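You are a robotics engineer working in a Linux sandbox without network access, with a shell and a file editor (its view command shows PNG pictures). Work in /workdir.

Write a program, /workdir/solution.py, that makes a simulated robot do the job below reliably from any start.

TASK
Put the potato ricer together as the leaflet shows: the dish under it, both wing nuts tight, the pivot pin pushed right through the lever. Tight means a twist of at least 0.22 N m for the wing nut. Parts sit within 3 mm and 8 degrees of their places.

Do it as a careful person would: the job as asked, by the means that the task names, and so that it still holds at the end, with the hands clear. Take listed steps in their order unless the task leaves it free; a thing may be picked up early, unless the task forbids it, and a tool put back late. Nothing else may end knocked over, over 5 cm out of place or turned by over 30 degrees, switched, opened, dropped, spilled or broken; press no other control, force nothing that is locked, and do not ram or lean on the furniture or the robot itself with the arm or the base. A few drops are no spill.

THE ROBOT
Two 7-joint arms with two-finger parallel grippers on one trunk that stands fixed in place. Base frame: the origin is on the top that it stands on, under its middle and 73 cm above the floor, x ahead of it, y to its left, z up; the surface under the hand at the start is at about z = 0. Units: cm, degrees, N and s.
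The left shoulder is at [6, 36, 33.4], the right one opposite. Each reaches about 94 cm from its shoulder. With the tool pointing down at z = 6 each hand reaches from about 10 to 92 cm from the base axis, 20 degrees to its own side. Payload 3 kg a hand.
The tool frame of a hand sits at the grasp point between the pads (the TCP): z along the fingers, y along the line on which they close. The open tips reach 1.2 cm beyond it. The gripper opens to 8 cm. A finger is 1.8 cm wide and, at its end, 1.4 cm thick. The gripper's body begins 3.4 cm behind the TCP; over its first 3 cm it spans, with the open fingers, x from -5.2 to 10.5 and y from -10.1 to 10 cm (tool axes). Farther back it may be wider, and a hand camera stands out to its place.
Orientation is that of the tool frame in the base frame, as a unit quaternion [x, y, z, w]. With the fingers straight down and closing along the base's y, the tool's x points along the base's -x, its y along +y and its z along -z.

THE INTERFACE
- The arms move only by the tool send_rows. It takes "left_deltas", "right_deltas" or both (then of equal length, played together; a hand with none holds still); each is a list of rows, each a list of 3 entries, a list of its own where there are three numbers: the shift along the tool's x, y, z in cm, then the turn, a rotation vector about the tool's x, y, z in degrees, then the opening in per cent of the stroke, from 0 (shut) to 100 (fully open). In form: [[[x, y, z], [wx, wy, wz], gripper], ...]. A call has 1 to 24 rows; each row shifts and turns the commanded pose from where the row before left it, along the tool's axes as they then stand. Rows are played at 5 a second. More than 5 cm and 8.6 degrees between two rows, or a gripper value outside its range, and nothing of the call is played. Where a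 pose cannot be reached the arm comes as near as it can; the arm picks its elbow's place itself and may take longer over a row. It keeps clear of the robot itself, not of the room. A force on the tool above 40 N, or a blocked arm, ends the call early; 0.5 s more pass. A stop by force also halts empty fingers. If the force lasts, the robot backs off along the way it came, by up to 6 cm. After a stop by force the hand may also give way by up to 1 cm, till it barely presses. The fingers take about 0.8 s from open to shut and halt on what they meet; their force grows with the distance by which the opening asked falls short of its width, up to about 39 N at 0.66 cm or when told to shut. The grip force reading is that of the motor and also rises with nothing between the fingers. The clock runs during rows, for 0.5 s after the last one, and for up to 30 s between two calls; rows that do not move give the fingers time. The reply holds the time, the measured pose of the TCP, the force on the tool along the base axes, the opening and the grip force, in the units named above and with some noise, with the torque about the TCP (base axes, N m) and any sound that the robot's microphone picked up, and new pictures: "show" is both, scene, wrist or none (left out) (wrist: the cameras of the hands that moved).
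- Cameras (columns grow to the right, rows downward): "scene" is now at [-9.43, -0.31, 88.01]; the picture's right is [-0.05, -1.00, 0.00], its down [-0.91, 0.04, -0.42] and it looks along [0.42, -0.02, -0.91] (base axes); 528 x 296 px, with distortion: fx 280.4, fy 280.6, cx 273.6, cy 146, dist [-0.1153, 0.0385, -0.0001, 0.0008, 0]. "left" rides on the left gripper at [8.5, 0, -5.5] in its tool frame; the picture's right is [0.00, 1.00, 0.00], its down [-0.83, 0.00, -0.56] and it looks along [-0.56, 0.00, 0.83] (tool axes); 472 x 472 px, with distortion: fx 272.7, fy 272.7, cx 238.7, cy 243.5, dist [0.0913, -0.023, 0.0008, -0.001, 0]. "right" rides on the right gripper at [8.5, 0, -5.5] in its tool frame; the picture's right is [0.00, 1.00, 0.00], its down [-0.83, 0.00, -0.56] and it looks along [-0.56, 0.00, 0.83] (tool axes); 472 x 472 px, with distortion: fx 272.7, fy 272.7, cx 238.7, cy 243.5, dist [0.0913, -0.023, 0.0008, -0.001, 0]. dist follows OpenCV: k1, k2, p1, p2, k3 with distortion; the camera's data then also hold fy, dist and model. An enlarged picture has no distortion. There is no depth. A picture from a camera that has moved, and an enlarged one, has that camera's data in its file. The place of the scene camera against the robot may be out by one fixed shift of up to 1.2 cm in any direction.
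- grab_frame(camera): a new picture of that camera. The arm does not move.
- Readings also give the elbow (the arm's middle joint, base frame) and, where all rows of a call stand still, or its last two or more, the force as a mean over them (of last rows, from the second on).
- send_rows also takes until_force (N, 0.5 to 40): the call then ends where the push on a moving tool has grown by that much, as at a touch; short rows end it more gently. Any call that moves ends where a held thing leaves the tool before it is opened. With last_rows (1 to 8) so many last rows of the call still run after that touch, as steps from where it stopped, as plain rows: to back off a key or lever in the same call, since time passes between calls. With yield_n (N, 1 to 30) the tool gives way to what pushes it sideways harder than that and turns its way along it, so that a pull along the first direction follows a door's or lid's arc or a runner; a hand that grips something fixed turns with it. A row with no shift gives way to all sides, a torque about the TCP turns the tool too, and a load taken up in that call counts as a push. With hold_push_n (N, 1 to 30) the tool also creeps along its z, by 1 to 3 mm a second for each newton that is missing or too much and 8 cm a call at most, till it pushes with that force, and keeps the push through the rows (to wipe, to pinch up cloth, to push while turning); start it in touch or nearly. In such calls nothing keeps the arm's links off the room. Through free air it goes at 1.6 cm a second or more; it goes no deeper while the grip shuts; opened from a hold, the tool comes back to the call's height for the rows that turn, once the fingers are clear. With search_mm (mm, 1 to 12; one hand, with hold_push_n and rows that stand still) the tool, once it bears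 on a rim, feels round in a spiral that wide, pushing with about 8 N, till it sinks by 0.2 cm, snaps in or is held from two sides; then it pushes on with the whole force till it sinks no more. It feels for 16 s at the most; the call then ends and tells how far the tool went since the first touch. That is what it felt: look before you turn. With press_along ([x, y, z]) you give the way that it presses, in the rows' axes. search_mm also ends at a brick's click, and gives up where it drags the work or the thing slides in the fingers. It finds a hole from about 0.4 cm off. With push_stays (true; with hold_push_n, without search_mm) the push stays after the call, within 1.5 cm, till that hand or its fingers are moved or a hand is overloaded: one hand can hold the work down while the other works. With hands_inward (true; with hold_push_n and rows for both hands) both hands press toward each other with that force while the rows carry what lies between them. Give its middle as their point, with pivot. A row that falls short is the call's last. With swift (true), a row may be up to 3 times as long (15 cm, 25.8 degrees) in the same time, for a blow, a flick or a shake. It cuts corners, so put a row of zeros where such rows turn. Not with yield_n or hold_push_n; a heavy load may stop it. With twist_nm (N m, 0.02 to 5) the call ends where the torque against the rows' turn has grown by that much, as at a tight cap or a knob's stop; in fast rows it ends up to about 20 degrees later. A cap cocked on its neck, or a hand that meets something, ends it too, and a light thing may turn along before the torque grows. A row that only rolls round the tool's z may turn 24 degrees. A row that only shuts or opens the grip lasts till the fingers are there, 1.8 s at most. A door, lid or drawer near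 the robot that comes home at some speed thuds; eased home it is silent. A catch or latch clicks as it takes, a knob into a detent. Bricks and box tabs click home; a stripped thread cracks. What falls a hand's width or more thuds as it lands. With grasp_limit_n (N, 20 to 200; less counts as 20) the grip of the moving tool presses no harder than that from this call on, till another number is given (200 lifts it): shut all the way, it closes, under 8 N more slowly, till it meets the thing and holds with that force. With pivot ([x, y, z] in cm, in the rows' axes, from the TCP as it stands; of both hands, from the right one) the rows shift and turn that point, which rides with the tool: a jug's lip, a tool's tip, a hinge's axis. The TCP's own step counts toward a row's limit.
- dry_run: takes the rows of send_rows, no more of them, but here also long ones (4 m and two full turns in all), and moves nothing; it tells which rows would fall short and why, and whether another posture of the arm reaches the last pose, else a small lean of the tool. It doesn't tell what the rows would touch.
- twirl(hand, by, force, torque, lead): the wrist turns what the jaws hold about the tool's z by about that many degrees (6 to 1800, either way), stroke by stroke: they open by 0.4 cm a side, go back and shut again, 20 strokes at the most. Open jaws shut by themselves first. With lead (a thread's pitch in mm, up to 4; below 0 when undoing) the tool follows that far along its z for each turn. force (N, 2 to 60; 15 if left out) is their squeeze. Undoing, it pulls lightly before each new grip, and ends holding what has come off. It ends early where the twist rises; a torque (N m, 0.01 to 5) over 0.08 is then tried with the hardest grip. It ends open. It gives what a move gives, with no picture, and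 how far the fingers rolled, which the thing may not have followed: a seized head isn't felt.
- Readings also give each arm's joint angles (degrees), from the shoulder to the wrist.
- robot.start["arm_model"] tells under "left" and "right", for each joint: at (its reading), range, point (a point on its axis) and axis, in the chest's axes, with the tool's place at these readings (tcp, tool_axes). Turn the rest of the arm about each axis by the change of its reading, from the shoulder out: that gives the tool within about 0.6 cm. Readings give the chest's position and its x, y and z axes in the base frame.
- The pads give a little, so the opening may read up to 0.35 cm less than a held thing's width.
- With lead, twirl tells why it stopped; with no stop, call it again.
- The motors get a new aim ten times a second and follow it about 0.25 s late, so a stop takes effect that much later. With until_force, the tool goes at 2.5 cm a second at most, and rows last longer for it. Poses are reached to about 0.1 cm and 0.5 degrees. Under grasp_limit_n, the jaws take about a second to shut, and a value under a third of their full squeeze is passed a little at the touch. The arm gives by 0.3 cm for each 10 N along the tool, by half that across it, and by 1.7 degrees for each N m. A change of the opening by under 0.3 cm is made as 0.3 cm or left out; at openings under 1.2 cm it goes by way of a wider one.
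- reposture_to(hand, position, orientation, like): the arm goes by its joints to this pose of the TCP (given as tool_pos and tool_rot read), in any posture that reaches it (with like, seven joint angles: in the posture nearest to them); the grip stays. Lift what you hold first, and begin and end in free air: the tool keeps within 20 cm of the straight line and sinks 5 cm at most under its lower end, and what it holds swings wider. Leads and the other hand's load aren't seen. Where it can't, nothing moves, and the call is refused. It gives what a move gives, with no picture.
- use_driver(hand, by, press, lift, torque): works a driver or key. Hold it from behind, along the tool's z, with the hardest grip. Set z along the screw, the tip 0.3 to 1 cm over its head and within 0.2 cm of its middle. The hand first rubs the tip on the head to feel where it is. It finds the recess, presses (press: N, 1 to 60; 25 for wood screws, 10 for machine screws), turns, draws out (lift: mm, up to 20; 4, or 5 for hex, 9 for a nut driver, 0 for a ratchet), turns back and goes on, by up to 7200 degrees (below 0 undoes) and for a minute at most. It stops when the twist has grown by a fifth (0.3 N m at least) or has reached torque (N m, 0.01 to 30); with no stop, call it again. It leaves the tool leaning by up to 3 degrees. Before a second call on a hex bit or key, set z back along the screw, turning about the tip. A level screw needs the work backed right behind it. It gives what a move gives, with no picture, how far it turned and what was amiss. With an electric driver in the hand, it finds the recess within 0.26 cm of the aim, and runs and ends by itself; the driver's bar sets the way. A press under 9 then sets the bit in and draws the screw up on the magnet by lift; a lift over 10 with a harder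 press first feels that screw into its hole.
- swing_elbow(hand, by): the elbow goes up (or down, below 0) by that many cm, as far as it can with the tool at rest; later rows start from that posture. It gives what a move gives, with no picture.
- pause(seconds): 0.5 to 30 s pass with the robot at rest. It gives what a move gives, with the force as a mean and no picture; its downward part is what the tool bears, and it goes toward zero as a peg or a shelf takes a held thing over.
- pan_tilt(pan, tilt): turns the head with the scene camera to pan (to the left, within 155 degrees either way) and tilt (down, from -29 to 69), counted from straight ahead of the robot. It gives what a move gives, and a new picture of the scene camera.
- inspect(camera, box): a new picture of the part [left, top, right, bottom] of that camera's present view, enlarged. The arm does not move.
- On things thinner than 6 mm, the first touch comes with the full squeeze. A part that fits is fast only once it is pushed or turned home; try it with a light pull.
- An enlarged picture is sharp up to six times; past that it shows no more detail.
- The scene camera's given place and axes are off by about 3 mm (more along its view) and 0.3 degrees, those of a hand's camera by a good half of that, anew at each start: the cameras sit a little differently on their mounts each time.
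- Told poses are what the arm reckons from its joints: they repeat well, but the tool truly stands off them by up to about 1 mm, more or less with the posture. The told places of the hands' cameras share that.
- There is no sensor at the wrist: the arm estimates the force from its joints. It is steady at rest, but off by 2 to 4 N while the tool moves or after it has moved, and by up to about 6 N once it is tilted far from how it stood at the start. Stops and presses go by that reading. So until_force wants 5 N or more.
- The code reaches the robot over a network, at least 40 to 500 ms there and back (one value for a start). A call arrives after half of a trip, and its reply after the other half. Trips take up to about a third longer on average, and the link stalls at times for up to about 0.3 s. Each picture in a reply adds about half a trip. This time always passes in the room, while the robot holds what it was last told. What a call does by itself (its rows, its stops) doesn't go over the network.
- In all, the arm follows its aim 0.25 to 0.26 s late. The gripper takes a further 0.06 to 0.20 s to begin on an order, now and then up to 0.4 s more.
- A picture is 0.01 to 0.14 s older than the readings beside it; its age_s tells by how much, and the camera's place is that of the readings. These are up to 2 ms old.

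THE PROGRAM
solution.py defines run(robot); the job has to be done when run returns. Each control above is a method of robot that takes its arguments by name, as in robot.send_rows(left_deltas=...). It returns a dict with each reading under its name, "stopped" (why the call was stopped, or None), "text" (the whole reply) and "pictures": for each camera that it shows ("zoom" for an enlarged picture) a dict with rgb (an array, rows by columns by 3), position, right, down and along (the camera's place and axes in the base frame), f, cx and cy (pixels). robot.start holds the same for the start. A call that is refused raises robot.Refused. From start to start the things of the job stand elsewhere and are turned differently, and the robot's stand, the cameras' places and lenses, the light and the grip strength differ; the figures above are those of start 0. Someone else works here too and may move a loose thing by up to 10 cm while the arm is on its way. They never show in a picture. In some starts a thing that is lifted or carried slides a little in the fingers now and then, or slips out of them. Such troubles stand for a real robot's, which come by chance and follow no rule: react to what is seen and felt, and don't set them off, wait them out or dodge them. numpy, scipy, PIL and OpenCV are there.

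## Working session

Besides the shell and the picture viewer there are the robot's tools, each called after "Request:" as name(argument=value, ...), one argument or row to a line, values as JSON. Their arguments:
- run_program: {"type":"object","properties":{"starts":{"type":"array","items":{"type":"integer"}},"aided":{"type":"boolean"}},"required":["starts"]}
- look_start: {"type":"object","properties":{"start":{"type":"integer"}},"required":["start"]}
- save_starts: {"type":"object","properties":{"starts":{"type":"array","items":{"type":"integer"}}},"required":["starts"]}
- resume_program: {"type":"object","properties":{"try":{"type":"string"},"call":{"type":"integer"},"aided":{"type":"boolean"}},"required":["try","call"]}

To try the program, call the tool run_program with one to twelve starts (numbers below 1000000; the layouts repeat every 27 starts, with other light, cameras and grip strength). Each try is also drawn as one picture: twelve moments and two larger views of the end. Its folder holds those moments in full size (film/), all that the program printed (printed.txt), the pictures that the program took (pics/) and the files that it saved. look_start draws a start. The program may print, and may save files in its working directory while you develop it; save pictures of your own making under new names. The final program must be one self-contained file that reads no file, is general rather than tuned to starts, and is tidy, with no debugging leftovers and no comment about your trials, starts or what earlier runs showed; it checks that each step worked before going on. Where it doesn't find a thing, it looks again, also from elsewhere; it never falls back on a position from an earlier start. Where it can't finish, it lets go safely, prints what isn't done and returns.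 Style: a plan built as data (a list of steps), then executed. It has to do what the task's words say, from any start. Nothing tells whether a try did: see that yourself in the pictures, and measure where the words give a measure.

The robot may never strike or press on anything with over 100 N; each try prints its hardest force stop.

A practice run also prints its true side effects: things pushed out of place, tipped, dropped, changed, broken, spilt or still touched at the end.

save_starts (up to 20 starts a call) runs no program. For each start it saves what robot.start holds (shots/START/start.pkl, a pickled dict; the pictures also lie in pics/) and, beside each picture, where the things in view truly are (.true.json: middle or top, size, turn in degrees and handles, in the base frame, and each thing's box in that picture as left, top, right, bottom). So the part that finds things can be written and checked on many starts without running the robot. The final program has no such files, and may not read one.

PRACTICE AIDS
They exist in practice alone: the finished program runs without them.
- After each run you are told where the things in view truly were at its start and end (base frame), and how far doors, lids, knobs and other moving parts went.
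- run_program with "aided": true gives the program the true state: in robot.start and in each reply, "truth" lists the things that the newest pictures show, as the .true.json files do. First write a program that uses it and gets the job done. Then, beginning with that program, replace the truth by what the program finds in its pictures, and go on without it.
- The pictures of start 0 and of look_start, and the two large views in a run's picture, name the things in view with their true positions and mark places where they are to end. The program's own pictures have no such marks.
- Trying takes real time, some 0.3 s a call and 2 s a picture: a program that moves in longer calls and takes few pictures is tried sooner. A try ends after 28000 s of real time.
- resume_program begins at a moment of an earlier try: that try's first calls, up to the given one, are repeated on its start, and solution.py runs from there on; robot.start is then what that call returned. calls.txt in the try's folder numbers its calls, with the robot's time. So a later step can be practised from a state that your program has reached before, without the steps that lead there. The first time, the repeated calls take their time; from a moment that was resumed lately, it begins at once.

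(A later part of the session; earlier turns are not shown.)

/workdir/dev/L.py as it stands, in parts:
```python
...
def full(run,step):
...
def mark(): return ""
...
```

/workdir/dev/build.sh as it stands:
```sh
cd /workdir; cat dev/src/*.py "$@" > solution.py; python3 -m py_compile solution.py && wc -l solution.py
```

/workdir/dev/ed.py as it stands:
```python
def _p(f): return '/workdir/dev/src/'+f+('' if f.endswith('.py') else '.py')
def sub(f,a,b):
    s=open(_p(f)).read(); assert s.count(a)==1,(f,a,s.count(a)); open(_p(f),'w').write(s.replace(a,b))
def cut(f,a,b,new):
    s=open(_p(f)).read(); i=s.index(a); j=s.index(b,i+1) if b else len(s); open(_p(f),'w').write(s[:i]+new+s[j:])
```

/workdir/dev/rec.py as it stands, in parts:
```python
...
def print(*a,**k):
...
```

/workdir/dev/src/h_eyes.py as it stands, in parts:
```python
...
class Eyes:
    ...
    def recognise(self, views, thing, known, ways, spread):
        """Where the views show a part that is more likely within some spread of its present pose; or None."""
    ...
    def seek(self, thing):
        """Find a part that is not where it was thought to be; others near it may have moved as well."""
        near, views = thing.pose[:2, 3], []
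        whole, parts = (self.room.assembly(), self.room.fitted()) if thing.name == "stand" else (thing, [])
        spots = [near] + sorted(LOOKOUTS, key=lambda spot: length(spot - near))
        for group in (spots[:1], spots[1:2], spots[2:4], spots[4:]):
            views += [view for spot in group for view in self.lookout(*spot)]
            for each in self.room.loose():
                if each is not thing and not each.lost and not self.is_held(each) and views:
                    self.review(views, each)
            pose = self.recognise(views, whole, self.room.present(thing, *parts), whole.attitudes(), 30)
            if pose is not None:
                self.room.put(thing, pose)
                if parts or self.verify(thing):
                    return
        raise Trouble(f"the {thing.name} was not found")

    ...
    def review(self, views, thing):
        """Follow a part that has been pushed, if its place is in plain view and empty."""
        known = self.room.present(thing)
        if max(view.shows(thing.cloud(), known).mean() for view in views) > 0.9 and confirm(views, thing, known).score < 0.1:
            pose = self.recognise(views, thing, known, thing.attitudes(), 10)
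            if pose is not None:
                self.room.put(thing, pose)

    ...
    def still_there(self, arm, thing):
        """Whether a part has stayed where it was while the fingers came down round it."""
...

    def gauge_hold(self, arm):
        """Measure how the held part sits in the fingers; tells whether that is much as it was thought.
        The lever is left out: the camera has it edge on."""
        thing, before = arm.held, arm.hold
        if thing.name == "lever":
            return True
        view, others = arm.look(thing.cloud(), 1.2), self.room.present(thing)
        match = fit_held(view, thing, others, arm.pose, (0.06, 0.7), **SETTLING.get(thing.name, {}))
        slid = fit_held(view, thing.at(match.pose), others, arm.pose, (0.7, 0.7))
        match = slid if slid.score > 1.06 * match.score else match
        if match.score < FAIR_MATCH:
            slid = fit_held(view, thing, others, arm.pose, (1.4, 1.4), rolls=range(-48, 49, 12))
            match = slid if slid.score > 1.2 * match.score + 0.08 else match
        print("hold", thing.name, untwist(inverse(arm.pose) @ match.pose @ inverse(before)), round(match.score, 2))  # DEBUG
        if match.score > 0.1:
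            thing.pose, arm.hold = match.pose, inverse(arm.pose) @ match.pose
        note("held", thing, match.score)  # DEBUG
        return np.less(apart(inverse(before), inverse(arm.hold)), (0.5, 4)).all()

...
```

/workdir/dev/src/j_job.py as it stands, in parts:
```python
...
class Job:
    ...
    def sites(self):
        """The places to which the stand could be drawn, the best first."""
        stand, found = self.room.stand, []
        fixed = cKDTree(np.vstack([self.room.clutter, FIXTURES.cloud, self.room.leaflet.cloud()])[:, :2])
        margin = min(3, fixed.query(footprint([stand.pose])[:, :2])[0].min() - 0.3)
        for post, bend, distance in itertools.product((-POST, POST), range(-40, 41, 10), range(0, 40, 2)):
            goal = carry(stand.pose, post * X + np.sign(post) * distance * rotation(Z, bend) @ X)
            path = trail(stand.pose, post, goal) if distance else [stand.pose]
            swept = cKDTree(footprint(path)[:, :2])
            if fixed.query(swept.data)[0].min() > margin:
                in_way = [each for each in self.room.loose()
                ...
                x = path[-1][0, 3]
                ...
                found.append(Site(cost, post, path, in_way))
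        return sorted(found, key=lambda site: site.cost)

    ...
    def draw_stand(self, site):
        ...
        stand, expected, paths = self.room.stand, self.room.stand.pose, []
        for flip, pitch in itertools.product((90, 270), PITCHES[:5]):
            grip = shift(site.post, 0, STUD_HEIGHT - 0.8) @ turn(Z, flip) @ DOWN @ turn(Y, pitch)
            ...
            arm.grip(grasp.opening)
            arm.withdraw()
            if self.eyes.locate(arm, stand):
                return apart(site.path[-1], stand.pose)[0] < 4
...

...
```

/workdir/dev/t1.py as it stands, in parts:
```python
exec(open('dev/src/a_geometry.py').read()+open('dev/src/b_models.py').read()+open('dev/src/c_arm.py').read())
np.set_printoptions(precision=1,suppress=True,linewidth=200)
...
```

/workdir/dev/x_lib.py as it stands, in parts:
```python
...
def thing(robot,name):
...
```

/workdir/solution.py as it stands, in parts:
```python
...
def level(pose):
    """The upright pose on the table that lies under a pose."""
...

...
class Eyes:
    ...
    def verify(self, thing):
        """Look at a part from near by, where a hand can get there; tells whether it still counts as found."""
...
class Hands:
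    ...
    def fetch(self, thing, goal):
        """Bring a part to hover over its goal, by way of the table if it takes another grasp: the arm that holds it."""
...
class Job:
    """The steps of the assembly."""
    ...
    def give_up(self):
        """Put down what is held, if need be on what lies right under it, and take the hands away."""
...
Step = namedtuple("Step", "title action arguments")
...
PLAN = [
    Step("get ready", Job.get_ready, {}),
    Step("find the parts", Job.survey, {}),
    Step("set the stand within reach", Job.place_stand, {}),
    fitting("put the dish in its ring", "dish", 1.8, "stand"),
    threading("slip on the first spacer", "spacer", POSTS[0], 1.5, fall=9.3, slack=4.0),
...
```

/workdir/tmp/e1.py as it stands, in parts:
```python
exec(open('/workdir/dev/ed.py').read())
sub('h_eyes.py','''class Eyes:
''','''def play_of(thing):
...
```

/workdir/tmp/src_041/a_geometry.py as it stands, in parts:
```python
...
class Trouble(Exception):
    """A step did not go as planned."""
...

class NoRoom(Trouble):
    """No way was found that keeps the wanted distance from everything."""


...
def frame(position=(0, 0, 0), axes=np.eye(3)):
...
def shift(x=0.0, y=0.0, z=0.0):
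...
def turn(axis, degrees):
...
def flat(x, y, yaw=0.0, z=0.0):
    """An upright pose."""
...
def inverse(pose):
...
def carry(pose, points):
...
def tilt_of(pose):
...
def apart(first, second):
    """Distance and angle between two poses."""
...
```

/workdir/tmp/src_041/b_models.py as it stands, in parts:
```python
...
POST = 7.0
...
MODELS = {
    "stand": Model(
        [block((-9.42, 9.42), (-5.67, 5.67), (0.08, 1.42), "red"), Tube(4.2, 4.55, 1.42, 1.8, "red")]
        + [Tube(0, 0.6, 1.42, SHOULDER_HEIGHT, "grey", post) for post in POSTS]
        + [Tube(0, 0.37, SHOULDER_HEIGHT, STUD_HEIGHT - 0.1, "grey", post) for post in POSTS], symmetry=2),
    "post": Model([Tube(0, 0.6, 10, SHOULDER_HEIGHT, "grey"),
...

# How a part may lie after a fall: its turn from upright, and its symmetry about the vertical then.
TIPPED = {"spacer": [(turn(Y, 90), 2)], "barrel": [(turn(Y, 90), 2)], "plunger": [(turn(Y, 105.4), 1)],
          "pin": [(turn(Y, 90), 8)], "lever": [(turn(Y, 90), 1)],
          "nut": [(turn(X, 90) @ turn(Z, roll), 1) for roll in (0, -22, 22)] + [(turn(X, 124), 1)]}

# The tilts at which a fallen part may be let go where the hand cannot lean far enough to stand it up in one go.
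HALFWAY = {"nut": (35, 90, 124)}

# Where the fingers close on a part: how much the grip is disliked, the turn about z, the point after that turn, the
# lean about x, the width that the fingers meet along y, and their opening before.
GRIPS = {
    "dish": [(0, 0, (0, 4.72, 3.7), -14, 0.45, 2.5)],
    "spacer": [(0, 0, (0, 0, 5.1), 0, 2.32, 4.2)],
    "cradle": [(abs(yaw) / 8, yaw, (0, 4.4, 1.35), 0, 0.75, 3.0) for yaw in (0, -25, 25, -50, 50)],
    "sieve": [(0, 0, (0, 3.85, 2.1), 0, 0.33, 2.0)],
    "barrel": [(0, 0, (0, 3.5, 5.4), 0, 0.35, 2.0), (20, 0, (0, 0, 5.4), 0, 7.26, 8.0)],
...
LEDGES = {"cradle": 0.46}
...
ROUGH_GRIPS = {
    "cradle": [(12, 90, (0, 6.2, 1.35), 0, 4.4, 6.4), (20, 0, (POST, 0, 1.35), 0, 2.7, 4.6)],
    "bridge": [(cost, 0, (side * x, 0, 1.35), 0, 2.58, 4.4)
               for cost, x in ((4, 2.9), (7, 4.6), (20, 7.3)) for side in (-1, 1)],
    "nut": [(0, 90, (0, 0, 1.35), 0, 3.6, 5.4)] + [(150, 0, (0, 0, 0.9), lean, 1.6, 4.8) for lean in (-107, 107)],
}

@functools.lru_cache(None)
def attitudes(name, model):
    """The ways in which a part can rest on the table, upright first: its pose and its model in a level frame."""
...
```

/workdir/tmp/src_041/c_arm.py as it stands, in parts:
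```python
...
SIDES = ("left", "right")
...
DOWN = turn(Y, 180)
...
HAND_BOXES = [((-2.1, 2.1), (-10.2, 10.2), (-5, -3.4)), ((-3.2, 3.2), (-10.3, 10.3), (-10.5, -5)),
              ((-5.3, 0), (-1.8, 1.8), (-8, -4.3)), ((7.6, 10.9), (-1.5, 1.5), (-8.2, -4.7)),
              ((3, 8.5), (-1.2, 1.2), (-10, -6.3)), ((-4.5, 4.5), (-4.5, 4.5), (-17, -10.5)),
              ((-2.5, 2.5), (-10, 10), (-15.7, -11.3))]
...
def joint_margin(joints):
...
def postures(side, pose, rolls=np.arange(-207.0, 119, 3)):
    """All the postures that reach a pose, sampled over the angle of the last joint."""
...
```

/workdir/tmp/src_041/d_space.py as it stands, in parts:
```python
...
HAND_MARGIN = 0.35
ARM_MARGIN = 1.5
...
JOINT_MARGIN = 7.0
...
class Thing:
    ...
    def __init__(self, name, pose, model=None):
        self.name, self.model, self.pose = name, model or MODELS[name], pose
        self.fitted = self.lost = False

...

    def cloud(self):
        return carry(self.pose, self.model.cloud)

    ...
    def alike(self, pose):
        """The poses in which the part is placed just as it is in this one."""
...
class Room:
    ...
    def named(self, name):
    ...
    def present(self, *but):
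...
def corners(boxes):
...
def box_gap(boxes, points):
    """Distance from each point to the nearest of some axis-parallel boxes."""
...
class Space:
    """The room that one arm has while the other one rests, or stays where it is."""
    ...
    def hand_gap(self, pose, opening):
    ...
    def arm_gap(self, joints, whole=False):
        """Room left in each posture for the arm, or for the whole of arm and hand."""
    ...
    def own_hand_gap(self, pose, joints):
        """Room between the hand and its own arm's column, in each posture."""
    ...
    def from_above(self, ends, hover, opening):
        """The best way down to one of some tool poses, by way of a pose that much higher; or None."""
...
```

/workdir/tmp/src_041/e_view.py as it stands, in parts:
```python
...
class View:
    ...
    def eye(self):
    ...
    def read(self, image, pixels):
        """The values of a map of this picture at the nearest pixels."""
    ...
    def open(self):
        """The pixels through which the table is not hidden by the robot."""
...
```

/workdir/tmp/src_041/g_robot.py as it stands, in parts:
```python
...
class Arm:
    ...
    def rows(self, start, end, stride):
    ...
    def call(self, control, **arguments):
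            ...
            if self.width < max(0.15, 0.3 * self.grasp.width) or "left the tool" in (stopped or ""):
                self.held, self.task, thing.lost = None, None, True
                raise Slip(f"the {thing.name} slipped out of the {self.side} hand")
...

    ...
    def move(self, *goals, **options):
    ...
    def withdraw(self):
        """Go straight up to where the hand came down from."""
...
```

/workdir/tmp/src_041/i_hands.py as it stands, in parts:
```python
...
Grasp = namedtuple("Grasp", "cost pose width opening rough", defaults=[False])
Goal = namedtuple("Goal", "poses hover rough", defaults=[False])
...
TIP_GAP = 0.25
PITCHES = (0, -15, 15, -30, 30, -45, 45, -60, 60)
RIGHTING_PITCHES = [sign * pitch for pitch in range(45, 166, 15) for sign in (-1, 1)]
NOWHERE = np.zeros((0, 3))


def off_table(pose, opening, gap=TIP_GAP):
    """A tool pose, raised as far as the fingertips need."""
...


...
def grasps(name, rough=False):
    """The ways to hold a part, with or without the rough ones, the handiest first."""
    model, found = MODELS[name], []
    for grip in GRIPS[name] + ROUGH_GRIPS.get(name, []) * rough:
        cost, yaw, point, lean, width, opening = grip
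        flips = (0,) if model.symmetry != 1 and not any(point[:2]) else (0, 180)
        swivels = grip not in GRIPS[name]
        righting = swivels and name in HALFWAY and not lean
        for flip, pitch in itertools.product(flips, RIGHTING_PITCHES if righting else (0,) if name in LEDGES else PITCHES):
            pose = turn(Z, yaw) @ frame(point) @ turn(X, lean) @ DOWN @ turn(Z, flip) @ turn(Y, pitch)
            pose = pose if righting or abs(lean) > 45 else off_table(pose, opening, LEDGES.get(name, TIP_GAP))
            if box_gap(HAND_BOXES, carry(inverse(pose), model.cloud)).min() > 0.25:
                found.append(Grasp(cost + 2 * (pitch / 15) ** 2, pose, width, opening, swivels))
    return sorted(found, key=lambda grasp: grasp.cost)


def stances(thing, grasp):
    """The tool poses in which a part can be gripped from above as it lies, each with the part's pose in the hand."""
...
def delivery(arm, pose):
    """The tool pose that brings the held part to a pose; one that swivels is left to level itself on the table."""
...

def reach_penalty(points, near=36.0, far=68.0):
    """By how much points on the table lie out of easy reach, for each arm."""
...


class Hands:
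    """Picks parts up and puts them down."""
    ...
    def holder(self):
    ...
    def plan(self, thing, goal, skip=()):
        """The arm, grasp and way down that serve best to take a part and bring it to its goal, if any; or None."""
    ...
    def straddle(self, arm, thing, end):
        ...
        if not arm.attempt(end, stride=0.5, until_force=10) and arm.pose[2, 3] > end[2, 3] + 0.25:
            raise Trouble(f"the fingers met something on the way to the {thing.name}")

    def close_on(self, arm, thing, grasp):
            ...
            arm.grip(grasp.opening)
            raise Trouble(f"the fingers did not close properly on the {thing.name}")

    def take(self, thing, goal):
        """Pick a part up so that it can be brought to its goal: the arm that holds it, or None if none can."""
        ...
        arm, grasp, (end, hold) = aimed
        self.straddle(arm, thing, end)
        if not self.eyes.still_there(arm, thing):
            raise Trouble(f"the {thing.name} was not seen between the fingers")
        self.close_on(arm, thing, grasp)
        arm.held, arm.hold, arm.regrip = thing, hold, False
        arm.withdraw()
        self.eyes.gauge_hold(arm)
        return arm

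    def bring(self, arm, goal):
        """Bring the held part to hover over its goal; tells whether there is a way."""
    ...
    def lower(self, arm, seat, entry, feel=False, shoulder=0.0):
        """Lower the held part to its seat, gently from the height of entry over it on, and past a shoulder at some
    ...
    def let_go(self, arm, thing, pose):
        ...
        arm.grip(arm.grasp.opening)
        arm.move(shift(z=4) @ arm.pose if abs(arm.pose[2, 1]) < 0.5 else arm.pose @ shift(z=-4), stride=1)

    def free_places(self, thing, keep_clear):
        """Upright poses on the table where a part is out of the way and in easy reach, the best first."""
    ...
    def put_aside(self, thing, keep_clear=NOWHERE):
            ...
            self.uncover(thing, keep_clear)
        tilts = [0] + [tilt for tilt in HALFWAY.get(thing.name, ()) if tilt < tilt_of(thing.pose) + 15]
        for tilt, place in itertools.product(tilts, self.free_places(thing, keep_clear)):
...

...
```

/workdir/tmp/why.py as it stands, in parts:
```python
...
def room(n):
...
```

```bash
cd /workdir && cat > tmp/e2.py <<'EOF'
exec(open('/workdir/dev/ed.py').read())
cut('b_models.py','# How a part may lie after a fall','# Where the fingers close','''# How a part may lie after a fall: its turn from upright, and its symmetry about the vertical then.
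TIPPED = {"spacer": [(turn(Y, 90), 2)], "barrel": [(turn(Y, 90), 2)], "plunger": [(turn(Y, 105.4), 1)],
          "pin": [(turn(Y, 90), 8)], "lever": [(turn(Y, 90), 1)], "cradle": [(turn(X, 180), 2)],
          "sieve": [(turn(Y, 90), 1), (turn(X, 180), 0)], "dish": [(turn(Y, 75), 1), (turn(X, 180), 0)],
          "nut": [(turn(X, 90) @ turn(Z, roll), 1) for roll in (0, -22, 22)] + [(turn(X, 124), 1)]}

# Parts that look much the same upside down; it is the fingers that find it out.
TWO_FACED = ("sieve", "cradle")

# How a fallen part may be let go where the hand cannot lean far enough to stand it up in one go.
HALFWAY = {"nut": [turn(X, tilt) for tilt in (35, 90, 124)],
           "sieve": [turn(Y, -70)], "dish": [turn(Y, -58)], "cradle": [turn(Y, -60)]}

''')
cut('b_models.py','    "nut": [(0, 90, (0, 0, 1.35), 0, 3.6, 5.4)] + [(150','@functools','''    "nut": [(150, 0, (0, 0, 0.9), lean, 1.6, 4.8) for lean in (-107, 107)],
}

# Rough grips for setting a fallen part upright, with the pitches at which the hand comes from its side or from below.
RIGHTING_GRIPS = {
    "nut": [((0, 90, (0, 0, 1.35), 0, 3.6, 5.4), range(45, 166, 15))],
    "sieve": [((0, 0, (3.0, 0, 0.2), 0, 7.2, 8.0), (152, 158))],
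    "dish": [((0, 0, (3.3, 0, 0.2), 0, 7.2, 8.0), (142, 150))],
    "cradle": [((0, 0, (POST + 0.2, 0, -0.6), 0, 2.7, 4.6), (135, 150))],
}


''')
sub('i_hands.py','''PITCHES = (0, -15, 15, -30, 30, -45, 45, -60, 60)
RIGHTING_PITCHES = [sign * pitch for pitch in range(45, 166, 15) for sign in (-1, 1)]
''','''PITCHES = (0, 15, 30, 45, 60)
''')
cut('i_hands.py','    model, found = MODELS[name], []','    return sorted(found','''    model, found = MODELS[name], []
    grips = [(grip, (0,) if name in LEDGES else PITCHES) for grip in GRIPS[name] + ROUGH_GRIPS.get(name, []) * rough]
    for grip, pitches in grips + RIGHTING_GRIPS.get(name, []) * rough:
        cost, yaw, point, lean, width, opening = grip
        flips = (0,) if model.symmetry != 1 and not any(point[:2]) else (0, 180)
        for flip, pitch in itertools.product(flips, either_way(pitches)):
            pose = turn(Z, yaw) @ frame(point) @ turn(X, lean) @ DOWN @ turn(Z, flip) @ turn(Y, pitch)
            if max(pitches) < 90 and abs(lean) < 45:
                pose = off_table(pose, opening, LEDGES.get(name, TIP_GAP))
            if box_gap(HAND_BOXES, carry(inverse(pose), model.cloud)).min() > 0.25:
                found.append(Grasp(cost + 2 * (pitch / 15) ** 2, pose, width, opening, grip not in GRIPS[name]))
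''')
sub('i_hands.py','''def off_table(''','''def either_way(angles):
    return [sign * angle for angle in angles for sign in ((-1, 1) if angle else (1,))]


def off_table(''')
s=open('/workdir/dev/src/j_job.py').read().replace('PITCHES[:5]','either_way(PITCHES[:3])'); open('/workdir/dev/src/j_job.py','w').write(s)
cut('i_hands.py','        self.straddle(arm, thing, end)\n        if not self.eyes.still','        arm.held, arm.hold','''        try:
            self.straddle(arm, thing, end)
            if not self.eyes.still_there(arm, thing):
                raise Trouble(f"the {thing.name} was not seen between the fingers")
            self.close_on(arm, thing, grasp)
        except Misfit:
            thing.reconsider()
            raise
''')
sub('i_hands.py','raise Trouble(f"the fingers met something','raise Misfit(f"the fingers met something')
sub('i_hands.py','raise Trouble(f"the fingers did not close properly','raise Misfit(f"the fingers did not close properly')
sub('a_geometry.py','''class NoRoom(''','''class Misfit(Trouble):
    """The fingers have not found a part as it was thought to be."""


class NoRoom(''')
sub('d_space.py','self.fitted = self.lost = False','self.fitted = self.lost = self.fallen = False')
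sub('d_space.py','''    def cloud(self):''','''    def telling_attitudes(self):
        """The attitudes that can be told apart by eye."""
        return self.attitudes()[:-1] if self.name in TWO_FACED else self.attitudes()

    def reconsider(self):
        """Take a fallen part that the fingers did not fit to lie the other way up, if it looks the same that way."""
        if self.fallen and self.name in TWO_FACED and abs(self.pose[2, 2]) > 0.9:
            self.pose = self.pose @ self.attitudes()[-1][0]

    def cloud(self):''')
sub('g_robot.py','self.held, self.task, thing.lost = None, None, True','''self.held = self.task = None
                thing.lost = thing.fallen = True''')
sub('h_eyes.py','self.room.present(thing, *parts), whole.attitudes(), 30)','self.room.present(thing, *parts), whole.telling_attitudes(), 30)')
sub('h_eyes.py','pose = self.recognise(views, thing, known, thing.attitudes(), 10)','pose = self.recognise(views, thing, known, thing.telling_attitudes(), 10)')
cut('i_hands.py','        tilts = [0] + [tilt','                    return\n                arm.withdraw()','''        leans = [lean for lean in HALFWAY.get(thing.name, []) if tilt_of(lean) < tilt_of(thing.pose) + 15]
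        for lean, place in itertools.product([None] + leans, self.free_places(thing, keep_clear)):
            poses = thing.alike(place) if lean is None else leaning(thing, place, lean)
            goal = Goal(poses, 6.0, rough=True)
            arm = self.holder() or self.take(thing, goal)
            if arm and self.bring(arm, goal):
                place = min(poses, key=lambda pose: apart(delivery(arm, pose), arm.pose)[1])
                if self.lower(arm, place, 1.5) < 1.5:
                    self.let_go(arm, thing, place)
                    thing.lost = lean is not None
                    print("aside", thing.name, place[:2, 3], round(tilt_of(place)), mark())  # DEBUG
''')
sub('i_hands.py','''def reach_penalty(''','''def leaning(thing, place, lean):
    """The poses in which a part touches the table at a place, leaning by a turn in any direction."""
    leant = shift(z=-carry(lean, thing.model.cloud)[:, 2].min()) @ lean
    spun = thing.alike(leant) if thing.model.symmetry else [leant]
    return [place @ turn(Z, yaw) @ pose for yaw in range(0, 360, 30) for pose in spun]


def reach_penalty(''')
sub('i_hands.py','''        arm.move(shift(z=4) @ arm.pose if abs(arm.pose[2, 1]) < 0.5 else arm.pose @ shift(z=-4), stride=1)''',
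'''        upright = abs(arm.pose[2, 1]) < 0.5 and arm.pose[2, 2] < -0.45
        arm.move(shift(z=4) @ arm.pose if upright else arm.pose @ shift(z=-4), stride=1)''')
EOF
python3 tmp/e2.py && grep -n "nearest" dev/src/i_hands.py && cat > tmp/t12.py <<'EOF'
exec(open('/workdir/dev/L.py').read())
R=full('041_start79',3)
H=Hands(R,{},None)
for name in ('sieve','dish','cradle'):
    t=R.named(name)[0]; keep=t.pose
    print(name,[(round(g.cost),g.pose[:3,2].round(1).tolist(),g.pose[:3,0].round(1).tolist()) for g in grasps(name,True) if g.cost>100])
    for k,(rest,_) in list(enumerate(t.attitudes()))[1:]:
      for xy in ((43,52),keep[:2,3]):
        t.pose=flat(*xy,20)@rest; t0=time.time()
        print(' ',k,xy,'any',end=' '); H.plan(t,None)
        places=H.free_places(t,NOWHERE)
        print('   upright',end=' '); p=H.plan(t,Goal(t.alike(places[0]),6.,True)); print('   %.1fs'%(time.time()-t0))
        if tilt_of(rest)>150:
          for pl in places[:3]:
            print('   lean',pl[:2,3],end=' '); p=H.plan(t,Goal(leaning(t,pl,HALFWAY[name][0]),6.,True))
          print('   %.1fs'%(time.time()-t0))
    t.pose=keep
EOF
python3 tmp/t12.py
```

```text
213:        end = delivery(arm, arm.held.nearest(seat, arm.held.pose))
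221:        self.room.put(thing, thing.nearest(pose, thing.pose))
sieve [(205, [0.5, 0.0, 0.9], [0.9, 0.0, -0.5]), (205, [-0.5, 0.0, 0.9], [0.9, 0.0, 0.5]), (205, [-0.5, -0.0, 0.9], [-0.9, -0.0, -0.5]), (205, [0.5, 0.0, 0.9], [-0.9, -0.0, 0.5]), (222, [0.4, 0.0, 0.9], [0.9, 0.0, -0.4]), (222, [-0.4, 0.0, 0.9], [0.9, 0.0, 0.4]), (222, [-0.4, -0.0, 0.9], [-0.9, -0.0, -0.4]), (222, [0.4, 0.0, 0.9], [-0.9, -0.0, 0.4])]
  1 (43, 52) any plan sieve None inf None
   upright plan sieve None inf None
   0.2s
  1 [41.59 39.11] any plan sieve right 227.9 205.36888888888888
   upright plan sieve None inf None
   0.3s
  2 (43, 52) any plan sieve left 215.2 205.36888888888888
   upright plan sieve None inf None
   1.7s
   lean [ 52. -14.] plan sieve None inf None
   lean [ 46. -16.] plan sieve None inf None
   lean [ 38. -16.] plan sieve None inf None
   4.5s
  2 [41.59 39.11] any plan sieve left 210.2 205.36888888888888
   upright plan sieve None inf None
   3.0s
   lean [ 52. -14.] plan sieve None inf None
   lean [ 46. -16.] plan sieve None inf None
   lean [ 38. -16.] plan sieve None inf None
   8.9s
dish [(179, [-0.6, 0.0, 0.8], [0.8, 0.0, 0.6]), (179, [-0.6, -0.0, 0.8], [-0.8, -0.0, -0.6]), (179, [0.6, 0.0, 0.8], [-0.8, -0.0, 0.6]), (200, [0.5, 0.0, 0.9], [0.9, 0.0, -0.5]), (200, [-0.5, 0.0, 0.9], [0.9, 0.0, 0.5]), (200, [-0.5, -0.0, 0.9], [-0.9, -0.0, -0.5]), (200, [0.5, 0.0, 0.9], [-0.9, -0.0, 0.5])]
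  1 (43, 52) any plan dish None inf None
   upright plan dish None inf None
   0.3s
  1 [23.03 53.23] any plan dish left 25.9 18.0
   upright plan dish left 65.2 18.0
   0.5s
  2 (43, 52) any plan dish left 189.0 179.23555555555555
   upright plan dish None inf None
   2.9s
   lean [ 52. -14.] plan dish None inf None
   lean [ 46. -16.] plan dish None inf None
   lean [ 38. -16.] plan dish None inf None
   8.9s
  2 [23.03 53.23] any plan dish left 189.3 179.23555555555555
   upright plan dish None inf None
   1.9s
   lean [ 52. -14.] plan dish None inf None
   lean [ 46. -16.] plan dish None inf None
   lean [ 38. -16.] plan dish None inf None
   6.0s
cradle [(162, [0.7, 0.0, 0.7], [0.7, 0.0, -0.7]), (162, [-0.7, 0.0, 0.7], [0.7, 0.0, 0.7]), (162, [-0.7, -0.0, 0.7], [-0.7, -0.0, -0.7]), (200, [0.5, 0.0, 0.9], [0.9, 0.0, -0.5]), (200, [-0.5, 0.0, 0.9], [0.9, 0.0, 0.5]), (200, [-0.5, -0.0, 0.9], [-0.9, -0.0, -0.5])]
  1 (43, 52) any plan cradle left 208.3 200.0
   upright plan cradle None inf None
   0.4s
   lean [ 50. -16.] plan cradle None inf None
   lean [ 48. -16.] plan cradle None inf None
   lean [ 44. -16.] plan cradle None inf None
   0.8s
  1 [41.1  60.25] any plan cradle left 179.6 162.0
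   upright plan cradle None inf None
   0.4s
   lean [ 50. -16.] plan cradle None inf None
   lean [ 48. -16.] plan cradle None inf None
   lean [ 44. -16.] plan cradle None inf None
   0.9s
```

```bash
cd /workdir && cat > tmp/t13.py <<'EOF'
exec(open('/workdir/dev/L.py').read())
R=full('041_start79',7)
H=Hands(R,{},None)
print([(t.name,t.pose[:2,3].round().tolist()) for t in R.things if not t.fitted])
for name in ('sieve','dish','cradle'):
    t=R.named(name)[0]; keep=t.pose
    t.pose=flat(43,52,20)@t.attitudes()[-1][0]
    pls=H.free_places(t,NOWHERE); print(name,[p[:2,3].tolist() for p in pls])
    for pl in [flat(45,30),flat(48,20),flat(50,-10)]:
      for side in SIDES:
        S=Space(R,side,[t]); rows=[]
        for g in grasps(name,True):
          if g.cost<100: continue
          if not S.from_above([e for e,_ in stances(t,g)],6,g.opening): continue
          for pose in leaning(t,pl,HALFWAY[name][0]):
            end=off_table(pose@g.pose,g.opening); hg=S.hand_gap(end,g.opening); Q=postures(side,end)
            if not len(Q): rows.append((-9,g.cost,hg,0,0,0,np.degrees(np.arccos(-end[2,2])))); continue
            jm=joint_margin(Q); ag=S.arm_gap(Q); og=S.own_hand_gap(end,Q)
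            sc=np.minimum(np.minimum(ag,og)-ARM_MARGIN,(jm-JOINT_MARGIN)/3); k=sc.argmax()
            rows.append((min(sc[k],hg-HAND_MARGIN),g.cost,hg,jm[k],ag[k],og[k],np.degrees(np.arccos(-end[2,2]))))
        for r in sorted(rows,reverse=True)[:1]: print('  ',pl[:2,3],side,'%.1f cost %.0f hand %.1f joint %.0f arm %.1f own %.1f lean %.0f'%r)
    t.pose=keep
EOF
python3 tmp/t13.py; sed -n 1,26p dev/src/c_arm.py
```

```text
[('stand', [36.0, 8.0]), ('leaflet', [50.0, 41.0]), ('bridge', [19.0, 11.0]), ('lever', [35.0, -7.0]), ('pin', [47.0, 14.0]), ('sieve', [42.0, 39.0]), ('barrel', [41.0, 27.0]), ('plunger', [58.0, -2.0]), ('nut', [32.0, 66.0]), ('nut', [49.0, 6.0])]
sieve [[52.0, -14.0], [46.0, -16.0], [38.0, -16.0], [22.0, 70.0], [42.0, 70.0], [32.0, -16.0], [40.0, 40.0], [58.0, -16.0]]
   [45. 30.] left -0.3 cost 222 hand 0.0 joint 26 arm 1.3 own 16.4 lean 88
   [48. 20.] left -1.7 cost 205 hand 0.0 joint 39 arm -0.2 own 25.7 lean 82
   [ 50. -10.] left -0.2 cost 205 hand 0.1 joint 10 arm 1.7 own 39.2 lean 82
dish [[52.0, -14.0], [46.0, -16.0], [38.0, -16.0], [22.0, 70.0], [42.0, 70.0], [40.0, 58.0], [20.0, 64.0], [56.0, -20.0]]
   [45. 30.] left -0.3 cost 179 hand 0.0 joint 20 arm 1.4 own 16.1 lean 84
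   [48. 20.] left -1.8 cost 179 hand 0.0 joint 6 arm -0.3 own 19.5 lean 84
   [ 50. -10.] left -0.6 cost 179 hand 0.1 joint 50 arm 0.9 own 38.7 lean 84
cradle [[50.0, -16.0], [48.0, -16.0], [44.0, -16.0], [42.0, -16.0], [36.0, -16.0], [42.0, 70.0], [36.0, -16.0], [22.0, 70.0]]
   [45. 30.] left 4.0 cost 200 hand 4.7 joint 19 arm 7.1 own 14.6 lean 90
   [48. 20.] left 1.5 cost 200 hand 1.8 joint 20 arm 4.7 own 16.8 lean 90
   [ 50. -10.] left 0.5 cost 200 hand 0.9 joint 52 arm 3.3 own 36.9 lean 90

# ---------------------------------------------------------------- the arms' geometry

SIDES = ("left", "right")
MIRROR = {"left": np.array([1.0, -1.0, 1.0]), "right": np.ones(3)}
SHOULDER = np.array([6.0, -36.0, 33.4])
UPPER_ARM = np.array([8.25, 0, 31.6])
FOREARM = np.array([-8.25, 0, 38.4])
WRIST = np.array([-8.8, 0, 20.7])
JOINT_LOW = np.array([-164, -99, -164, 6, -164, -33, -209.0])
JOINT_HIGH = np.array([164, 99, 164, 174, 164, 179, 119.0])
FULL_OPENING = 8.0
DOWN = turn(Y, 180)
MOUNT = frame((8.5, 0, -5.5), np.array([[0, 1, 0], [-0.8268, 0, -0.5625], [-0.5625, 0, 0.8268]]).T)

# Balls that cover each link, as (x, y, z, radius) in the link's frame.
LINK_BALLS = [np.array(balls, float) for balls in (
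    [(0, 0, -19, 6.5), (0, -1.5, -11, 6.5), (0, 1.5, -11, 6.5), (0, -6.5, -1, 6.7), (0, 6.5, -1, 6.7)],
    [(0, -3, 8, 7), (0, 3, 8, 7), (0, 0, 17, 6.5)],
    [(-5, -2, -7, 7), (-5, 2, -7, 7), (0, -5.5, 0, 6.5), (0, 5.5, 0, 6.5)],
    [(-6, -2, 5, 7), (-6, 2, 5, 7), (-8.25, 0, 14, 6.5)],
    [(0, -2, -17, 6.5), (0, 2, -17, 6.5), (0, -6, -9, 5.5), (0, 6, -9, 5.5), (0, -7, 0, 5.5), (0, 7, 0, 5.5)],
    [(0, 0, 0, 6), (-8.8, 0, -2, 6), (-8.8, 0, 5, 5.5)],
    [(0, -6, -7, 5.5), (0, 6, -7, 5.5), (0, 0, -7, 6), (8.5, 0, -7, 3), (0, -3.5, -1, 4), (0, 3.5, -1, 4)])]
BALL_RADII = np.vstack(LINK_BALLS)[:, 3]
COLUMN, LIMB, FOREARM_BALLS = slice(0, 8), slice(8, -6), slice(15, -6)
```

```bash
cd /workdir && cat > tmp/t13.py <<'EOF'
exec(open('/workdir/dev/L.py').read())
R=full('041_start79',7)
R.things=[t for t in R.things if t.name in('stand','leaflet','sieve','dish','cradle')]
H=Hands(R,{},None)
for name in ('sieve','dish','cradle'):
    t=R.named(name)[0]; keep=t.pose
    t.pose=flat(38,40,20)@t.attitudes()[-1][0]
    for g in grasps(name,True):
      if g.cost>100:
        end=off_table(leaning(t,np.eye(4),HALFWAY[name][0])[0]@g.pose,g.opening); st=stances(t,g)
        print(name,round(g.cost),g.pose[:3,2].round(1),g.pose[:3,0].round(1),'pick body %.1f'%(carry(st[0][0],corners(HAND_BOXES))[:,2].min() if st else -9),'put tcp %.1f body %.1f lean %.0f'%(end[2,3],carry(end,corners(HAND_BOXES))[:,2].min(),np.degrees(np.arccos(-end[2,2]))))
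    for pl in [flat(40,40),flat(30,60),flat(50,-10)]:
      for side in SIDES:
        S=Space(R,side,[t]); rows=[]
        for g in grasps(name,True):
          if g.cost<100: continue
          if not S.from_above([e for e,_ in stances(t,g)],6,g.opening): continue
          for pose in leaning(t,pl,HALFWAY[name][0]):
            end=off_table(pose@g.pose,g.opening); hg=S.hand_gap(end,g.opening); Q=postures(side,end)
            if not len(Q): rows.append((-9,g.cost,hg,0,0,0,np.degrees(np.arccos(-end[2,2])))); continue
            jm=joint_margin(Q); ag=S.arm_gap(Q); og=S.own_hand_gap(end,Q)
            sc=np.minimum(np.minimum(ag,og)-ARM_MARGIN,(jm-JOINT_MARGIN)/3); k=sc.argmax()
            rows.append((min(sc[k],hg-HAND_MARGIN),g.cost,hg,jm[k],ag[k],og[k],np.degrees(np.arccos(-end[2,2]))))
        for r in sorted(rows,reverse=True)[:1]: print('  ',pl[:2,3],side,'%.1f cost %.0f hand %.1f joint %.0f arm %.1f own %.1f lean %.0f'%r)
    t.pose=keep
EOF
python3 tmp/t13.py
```

```text
sieve 205 [0.5 0.  0.9] [ 0.9  0.  -0.5] pick body 3.1 put tcp 6.5 body -9.1 lean 138
sieve 205 [-0.5  0.   0.9] [0.9 0.  0.5] pick body 0.8 put tcp 6.5 body 1.9 lean 82
sieve 205 [-0.5 -0.   0.9] [-0.9 -0.  -0.5] pick body 3.1 put tcp 6.5 body -3.6 lean 82
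sieve 205 [0.5 0.  0.9] [-0.9 -0.   0.5] pick body 0.8 put tcp 6.5 body -9.1 lean 138
sieve 222 [0.4 0.  0.9] [ 0.9  0.  -0.4] pick body 3.8 put tcp 6.5 body -8.2 lean 132
sieve 222 [-0.4  0.   0.9] [0.9 0.  0.4] pick body 2.0 put tcp 6.5 body 1.4 lean 88
sieve 222 [-0.4 -0.   0.9] [-0.9 -0.  -0.4] pick body 3.8 put tcp 6.5 body -4.2 lean 88
sieve 222 [0.4 0.  0.9] [-0.9 -0.   0.4] pick body 2.0 put tcp 6.5 body -8.2 lean 132
   [40. 40.] left 1.5 cost 205 hand 1.9 joint 18 arm 3.2 own 15.1 lean 82
   [40. 40.] right -1.2 cost 205 hand 1.9 joint 4 arm 0.3 own 52.1 lean 82
   [30. 60.] left 1.5 cost 205 hand 1.9 joint 50 arm 3.2 own 30.1 lean 82
   [30. 60.] right -9.0 cost 222 hand 1.4 joint 0 arm 0.0 own 0.0 lean 88
   [ 50. -10.] left -0.2 cost 205 hand 1.9 joint 39 arm 1.3 own 43.6 lean 82
   [ 50. -10.] right -0.2 cost 205 hand 1.9 joint 23 arm 1.3 own 36.8 lean 82
dish 179 [-0.6  0.   0.8] [0.8 0.  0.6] pick body 1.1 put tcp 6.1 body 1.2 lean 84
dish 179 [-0.6 -0.   0.8] [-0.8 -0.  -0.6] pick body 4.2 put tcp 6.1 body -4.3 lean 84
dish 179 [0.6 0.  0.8] [-0.8 -0.   0.6] pick body 1.1 put tcp 6.1 body -11.5 lean 160
dish 200 [0.5 0.  0.9] [ 0.9  0.  -0.5] pick body 5.2 put tcp 6.1 body -11.1 lean 152
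dish 200 [-0.5  0.   0.9] [0.9 0.  0.5] pick body 2.7 put tcp 6.1 body 0.5 lean 92
dish 200 [-0.5 -0.   0.9] [-0.9 -0.  -0.5] pick body 5.2 put tcp 6.1 body -5.1 lean 92
dish 200 [0.5 0.  0.9] [-0.9 -0.   0.5] pick body 2.7 put tcp 6.1 body -11.1 lean 152
   [40. 40.] left 0.7 cost 179 hand 1.2 joint 16 arm 2.2 own 15.1 lean 84
   [40. 40.] right -1.8 cost 179 hand 1.2 joint 6 arm -0.3 own 51.9 lean 84
   [30. 60.] left 0.7 cost 179 hand 1.2 joint 15 arm 2.2 own 9.7 lean 84
   [30. 60.] right -9.0 cost 200 hand 0.5 joint 0 arm 0.0 own 0.0 lean 92
   [ 50. -10.] left -0.3 cost 179 hand 0.1 joint 50 arm 1.2 own 38.7 lean 84
   [ 50. -10.] right -0.3 cost 179 hand 0.1 joint 33 arm 1.2 own 25.2 lean 84
cradle 162 [0.7 0.  0.7] [ 0.7  0.  -0.7] pick body 1.1 put tcp 13.1 body -4.5 lean 165
cradle 162 [-0.7  0.   0.7] [0.7 0.  0.7] pick body -2.6 put tcp 13.1 body 9.1 lean 75
cradle 162 [-0.7 -0.   0.7] [-0.7 -0.  -0.7] pick body 1.1 put tcp 13.1 body 3.8 lean 75
cradle 200 [0.5 0.  0.9] [ 0.9  0.  -0.5] pick body 2.8 put tcp 13.1 body -3.9 lean 150
cradle 200 [-0.5  0.   0.9] [0.9 0.  0.5] pick body 0.4 put tcp 13.1 body 7.8 lean 90
cradle 200 [-0.5 -0.   0.9] [-0.9 -0.  -0.5] pick body 2.8 put tcp 13.1 body 2.2 lean 90
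   [40. 40.] left -9.9 cost 200 hand -9.6 joint 38 arm -4.6 own 19.8 lean 90
   [40. 40.] right -1.3 cost 200 hand 2.2 joint 4 arm 0.2 own 49.9 lean 90
   [30. 60.] left -9.9 cost 200 hand -9.6 joint 38 arm -4.6 own 23.5 lean 90
   [30. 60.] right -9.0 cost 200 hand 5.0 joint 0 arm 0.0 own 0.0 lean 90
   [ 50. -10.] left -9.0 cost 200 hand -3.9 joint 0 arm 0.0 own 0.0 lean 150
   [ 50. -10.] right 0.5 cost 200 hand 0.9 joint 25 arm 3.3 own 21.9 lean 90
```

```bash
cd /workdir && python3 - <<'EOF'
exec(open('/workdir/dev/ed.py').read())
sub('b_models.py','''HALFWAY = {"nut": [turn(X, tilt) for tilt in (35, 90, 124)],
           "sieve": [turn(Y, -70)], "dish": [turn(Y, -58)], "cradle": [turn(Y, -60)]}''',
'''HALFWAY = {"nut": [turn(X, tilt) for tilt in (35, 90, 124)], "sieve": [turn(Y, -70), turn(Y, 180)],
           "dish": [turn(Y, -58), turn(Y, 180)], "cradle": [turn(Y, -60), turn(Y, 180)]}''')
sub('b_models.py','''    "nut": [(150, 0, (0, 0, 0.9), lean, 1.6, 4.8) for lean in (-107, 107)],
''','''    "nut": [(150, 0, (0, 0, 0.9), lean, 1.6, 4.8) for lean in (-107, 107)],
    "sieve": [(30, -90, (0, 3, 1), -90, 1.97, 4.4)],
''')
EOF
cat > tmp/t12.py <<'EOF'
exec(open('/workdir/dev/L.py').read())
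R=full('041_start79',7)
H=Hands(R,{},None)
_p=print
def go(t):
    global print
    t0=time.time(); print=lambda *a:None
    leans=[l for l in HALFWAY[t.name] if tilt_of(l)<tilt_of(t.pose)+15]
    for lean,place in itertools.product([None]+leans,H.free_places(t,NOWHERE)):
        p=H.plan(t,Goal(t.alike(place) if lean is None else leaning(t,place,lean),6.,True))
        if p: _p(t.name,t.pose[:2,3],round(tilt_of(t.pose)),'->',place[:2,3],lean is not None and round(tilt_of(lean)),p.way.side,round(p.cost),'%.0fs'%(time.time()-t0)); return place,lean
    _p(t.name,'none','%.0fs'%(time.time()-t0)); return None,None
for name in ('sieve','dish','cradle'):
    t=R.named(name)[0]; keep=t.pose; t.fitted=False
    for rest,_ in t.attitudes()[1:]:
        t.pose=flat(40 if name!='sieve' else 43,52,20)@rest
        for _ in range(3):
            place,lean=go(t)
            if lean is None or tilt_of(lean)<100: break
            t.pose=place@rest
    t.pose=keep
EOF
python3 tmp/t12.py
```

```text
sieve [42.07 51.66] 90 -> [ 52. -14.] 70 left 41 21s
sieve [43. 52.] 180 -> [22. 70.] 70 left 225 20s
dish none 3s
dish [39.46 51.8 ] 180 -> [22. 70.] 58 left 201 33s
cradle [40. 52.] 180 -> [ 50. -16.] 60 left 259 2s
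```

```bash
cd /workdir && cat > tmp/flip.py <<'EOF'

def t_flip(job,name,tilt):
    H=job.hands; t=job.room.named(name)[0]
    keep=dict(RIGHTING_GRIPS)
    extra={'cradle':((0,0,(POST,0,1.35),0,2.7,4.6),(30,45,91)),'sieve':((0,90,(0,-3.85,1.9),0,.33,2.0),(45,60,91)),'dish':((0,90,(0,-4.72,3.5),14,.45,2.5),(45,60,91))}[name]
    RIGHTING_GRIPS[name]=[extra]; grasps.cache_clear()
    try:
        for place in H.free_places(t,NOWHERE):
            leant=shift(z=-carry(turn(Y,-tilt),t.model.cloud)[:,2].min())@turn(Y,-tilt)
            poses=[place@turn(Z,y)@leant@turn(Z,s) for y in range(0,360,30) for s in ((0,) if name=='cradle' else (0,90,-90))]
            goal=Goal(poses,6.,True); arm=H.holder() or H.take(t,goal)
            if arm and H.bring(arm,goal):
                place=min(poses,key=lambda pose: apart(delivery(arm,pose),arm.pose)[1])
                H.lower(arm,place,1.5); H.let_go(arm,t,place); arm.withdraw(); t.lost=t.fallen=True; print('flipped',name,place[:2,3],mark()); return
        print('no flip',name)
    finally:
        RIGHTING_GRIPS.update(keep); grasps.cache_clear()
def t_fetch(job,name):
    H=job.hands; t=job.room.named(name)[0]
    place=H.holder() and level(t.pose) if False else H.free_places(t,NOWHERE)[0]
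    arm=H.fetch(t,Goal(t.alike(place),6.)); H.lower(arm,place,1.5); H.let_go(arm,t,place); print('fetched',name,mark())
    H.eyes.verify(t)
PLAN[2:]=[s for n,a in (('sieve',112),('cradle',115),('dish',122)) for s in (Step('flip '+n,t_flip,dict(name=n,tilt=a)),Step('fetch '+n,t_fetch,dict(name=n)))]
_perform=Job.perform
def _p(self,step):
    try: _perform(self,step)
    except Trouble: self.give_up()
Job.perform=_p
EOF
bash dev/build.sh dev/rec.py tmp/flip.py && python3 -c "import ast;ast.parse(open('solution.py').read())"
```

```text
2413 solution.py
```

Request:
run_program(
  starts=[1,3],
  aided=true,
)

```text
start 1: the program ran to its end; ended at 736 s after 382 calls; force stops 0; side effects: none; picture: runs/042_start1/film.png
truly, at the start (base frame, cm): ricer stand middle [21.9, -23.8, 9.2], turned -95.0 degrees; mash dish middle [14.4, -2.2, 2.2], turned -111.0 degrees; spacer tube middle [9.2, 11.3, 2.8], turned -101.0 degrees; spacer tube middle [15.0, 12.1, 2.8], turned -61.0 degrees; ricer cradle middle [34.0, 2.7, 0.5], turned -93.0 degrees; ricing sieve middle [34.7, -13.4, 1.0], turned -91.0 degrees; ricer barrel middle [38.7, -26.5, 3.0], turned -105.0 degrees; ricer plunger middle [35.3, -38.4, 5.5], turned -79.0 degrees; ricer lever middle [21.9, -60.6, 0.9], turned -113.0 degrees; pivot pin middle [31.9, -50.3, 1.0], turned -66.0 degrees; wing nut middle [14.2, 17.7, 1.0], turned -98.0 degrees; wing nut middle [37.1, -48.9, 1.0], turned -78.0 degrees; ricer leaflet middle [54.8, -20.0, 13.3], turned -91.0 degrees
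truly, at the end (base frame, cm): ricer stand middle [21.9, -23.8, 9.2], turned -95.0 degrees; mash dish middle [30.0, 16.0, 2.2], turned -131.0 degrees; spacer tube middle [9.2, 11.3, 2.8], turned -101.0 degrees; spacer tube middle [15.0, 12.1, 2.8], turned -61.0 degrees; ricer cradle middle [34.0, -0.1, 0.5], turned 61.0 degrees; ricing sieve middle [47.4, 15.5, 1.0], turned -71.0 degrees; ricer barrel middle [38.7, -26.5, 3.0], turned -105.0 degrees; ricer plunger middle [35.3, -38.4, 5.5], turned -79.0 degrees; ricer bridge middle [21.1, -44.4, 2.4], turned -92.0 degrees; ricer lever middle [21.9, -60.6, 0.9], turned -113.0 degrees; pivot pin middle [31.9, -50.3, 1.0], turned -66.0 degrees; wing nut middle [14.2, 17.7, 1.0], turned -98.0 degrees; wing nut middle [37.1, -48.9, 1.0], turned -78.0 degrees
While trying to fetch sieve: the sieve slipped out of the left hand.
While trying to flip cradle: the cradle slipped out of the left hand.
While trying to fetch cradle: the fingers did not close properly on the cradle.
While trying to fetch cradle: the fingers met something on the way to the cradle.
While trying to fetch cradle: the fingers did not close properly on the cradle.
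While trying to fetch cradle: the fingers did not close properly on the cradle.
The potato ricer is put together.

start 3: the program ran to its end; ended at 366 s after 197 calls; force stops 0; side effects: none; picture: runs/042_start3/film.png
truly, at the start (base frame, cm): ricer stand middle [21.4, -32.8, 9.2], turned -74.0 degrees; mash dish middle [19.0, -14.8, 2.2], turned -86.0 degrees; spacer tube middle [2.4, -7.7, 2.8], turned -89.0 degrees; spacer tube middle [18.7, -4.8, 2.8], turned -96.0 degrees; ricer cradle middle [32.6, -10.8, 0.5], turned -88.0 degrees; ricing sieve middle [35.4, -26.2, 1.0], turned -91.0 degrees; ricer barrel middle [36.6, -37.0, 3.0], turned -101.0 degrees; ricer plunger middle [36.6, -48.0, 5.5], turned -88.0 degrees; ricer lever middle [23.1, -71.1, 0.9], turned -84.0 degrees; pivot pin middle [34.6, -57.8, 1.0], turned -58.0 degrees; wing nut middle [16.2, 9.2, 1.0], turned -70.0 degrees; wing nut middle [40.2, -61.9, 1.0], turned -44.0 degrees; ricer leaflet middle [53.4, -33.8, 13.3], turned -87.0 degrees
truly, at the end (base frame, cm): ricer stand middle [21.4, -32.8, 9.2], turned -74.0 degrees; mash dish middle [41.9, 13.9, 2.2], turned -147.0 degrees; spacer tube middle [2.4, -7.7, 2.8], turned -89.0 degrees; spacer tube middle [18.7, -4.8, 2.8], turned -96.0 degrees; ricer cradle middle [30.1, 3.9, 0.5], turned -85.0 degrees; ricing sieve middle [44.0, -2.0, 1.0], turned -90.0 degrees; ricer barrel middle [36.6, -37.0, 3.0], turned -101.0 degrees; ricer plunger middle [36.6, -48.0, 5.5], turned -88.0 degrees; ricer bridge middle [21.2, -55.2, 2.4], turned -80.0 degrees; ricer lever middle [23.1, -71.1, 0.9], turned -84.0 degrees; pivot pin middle [34.6, -57.8, 1.0], turned -58.0 degrees; wing nut middle [16.2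, 9.2, 1.0], turned -70.0 degrees; wing nut middle [40.2, -61.9, 1.0], turned -44.0 degrees
While trying to fetch cradle: the fingers did not close properly on the cradle.
The potato ricer is put together.
```

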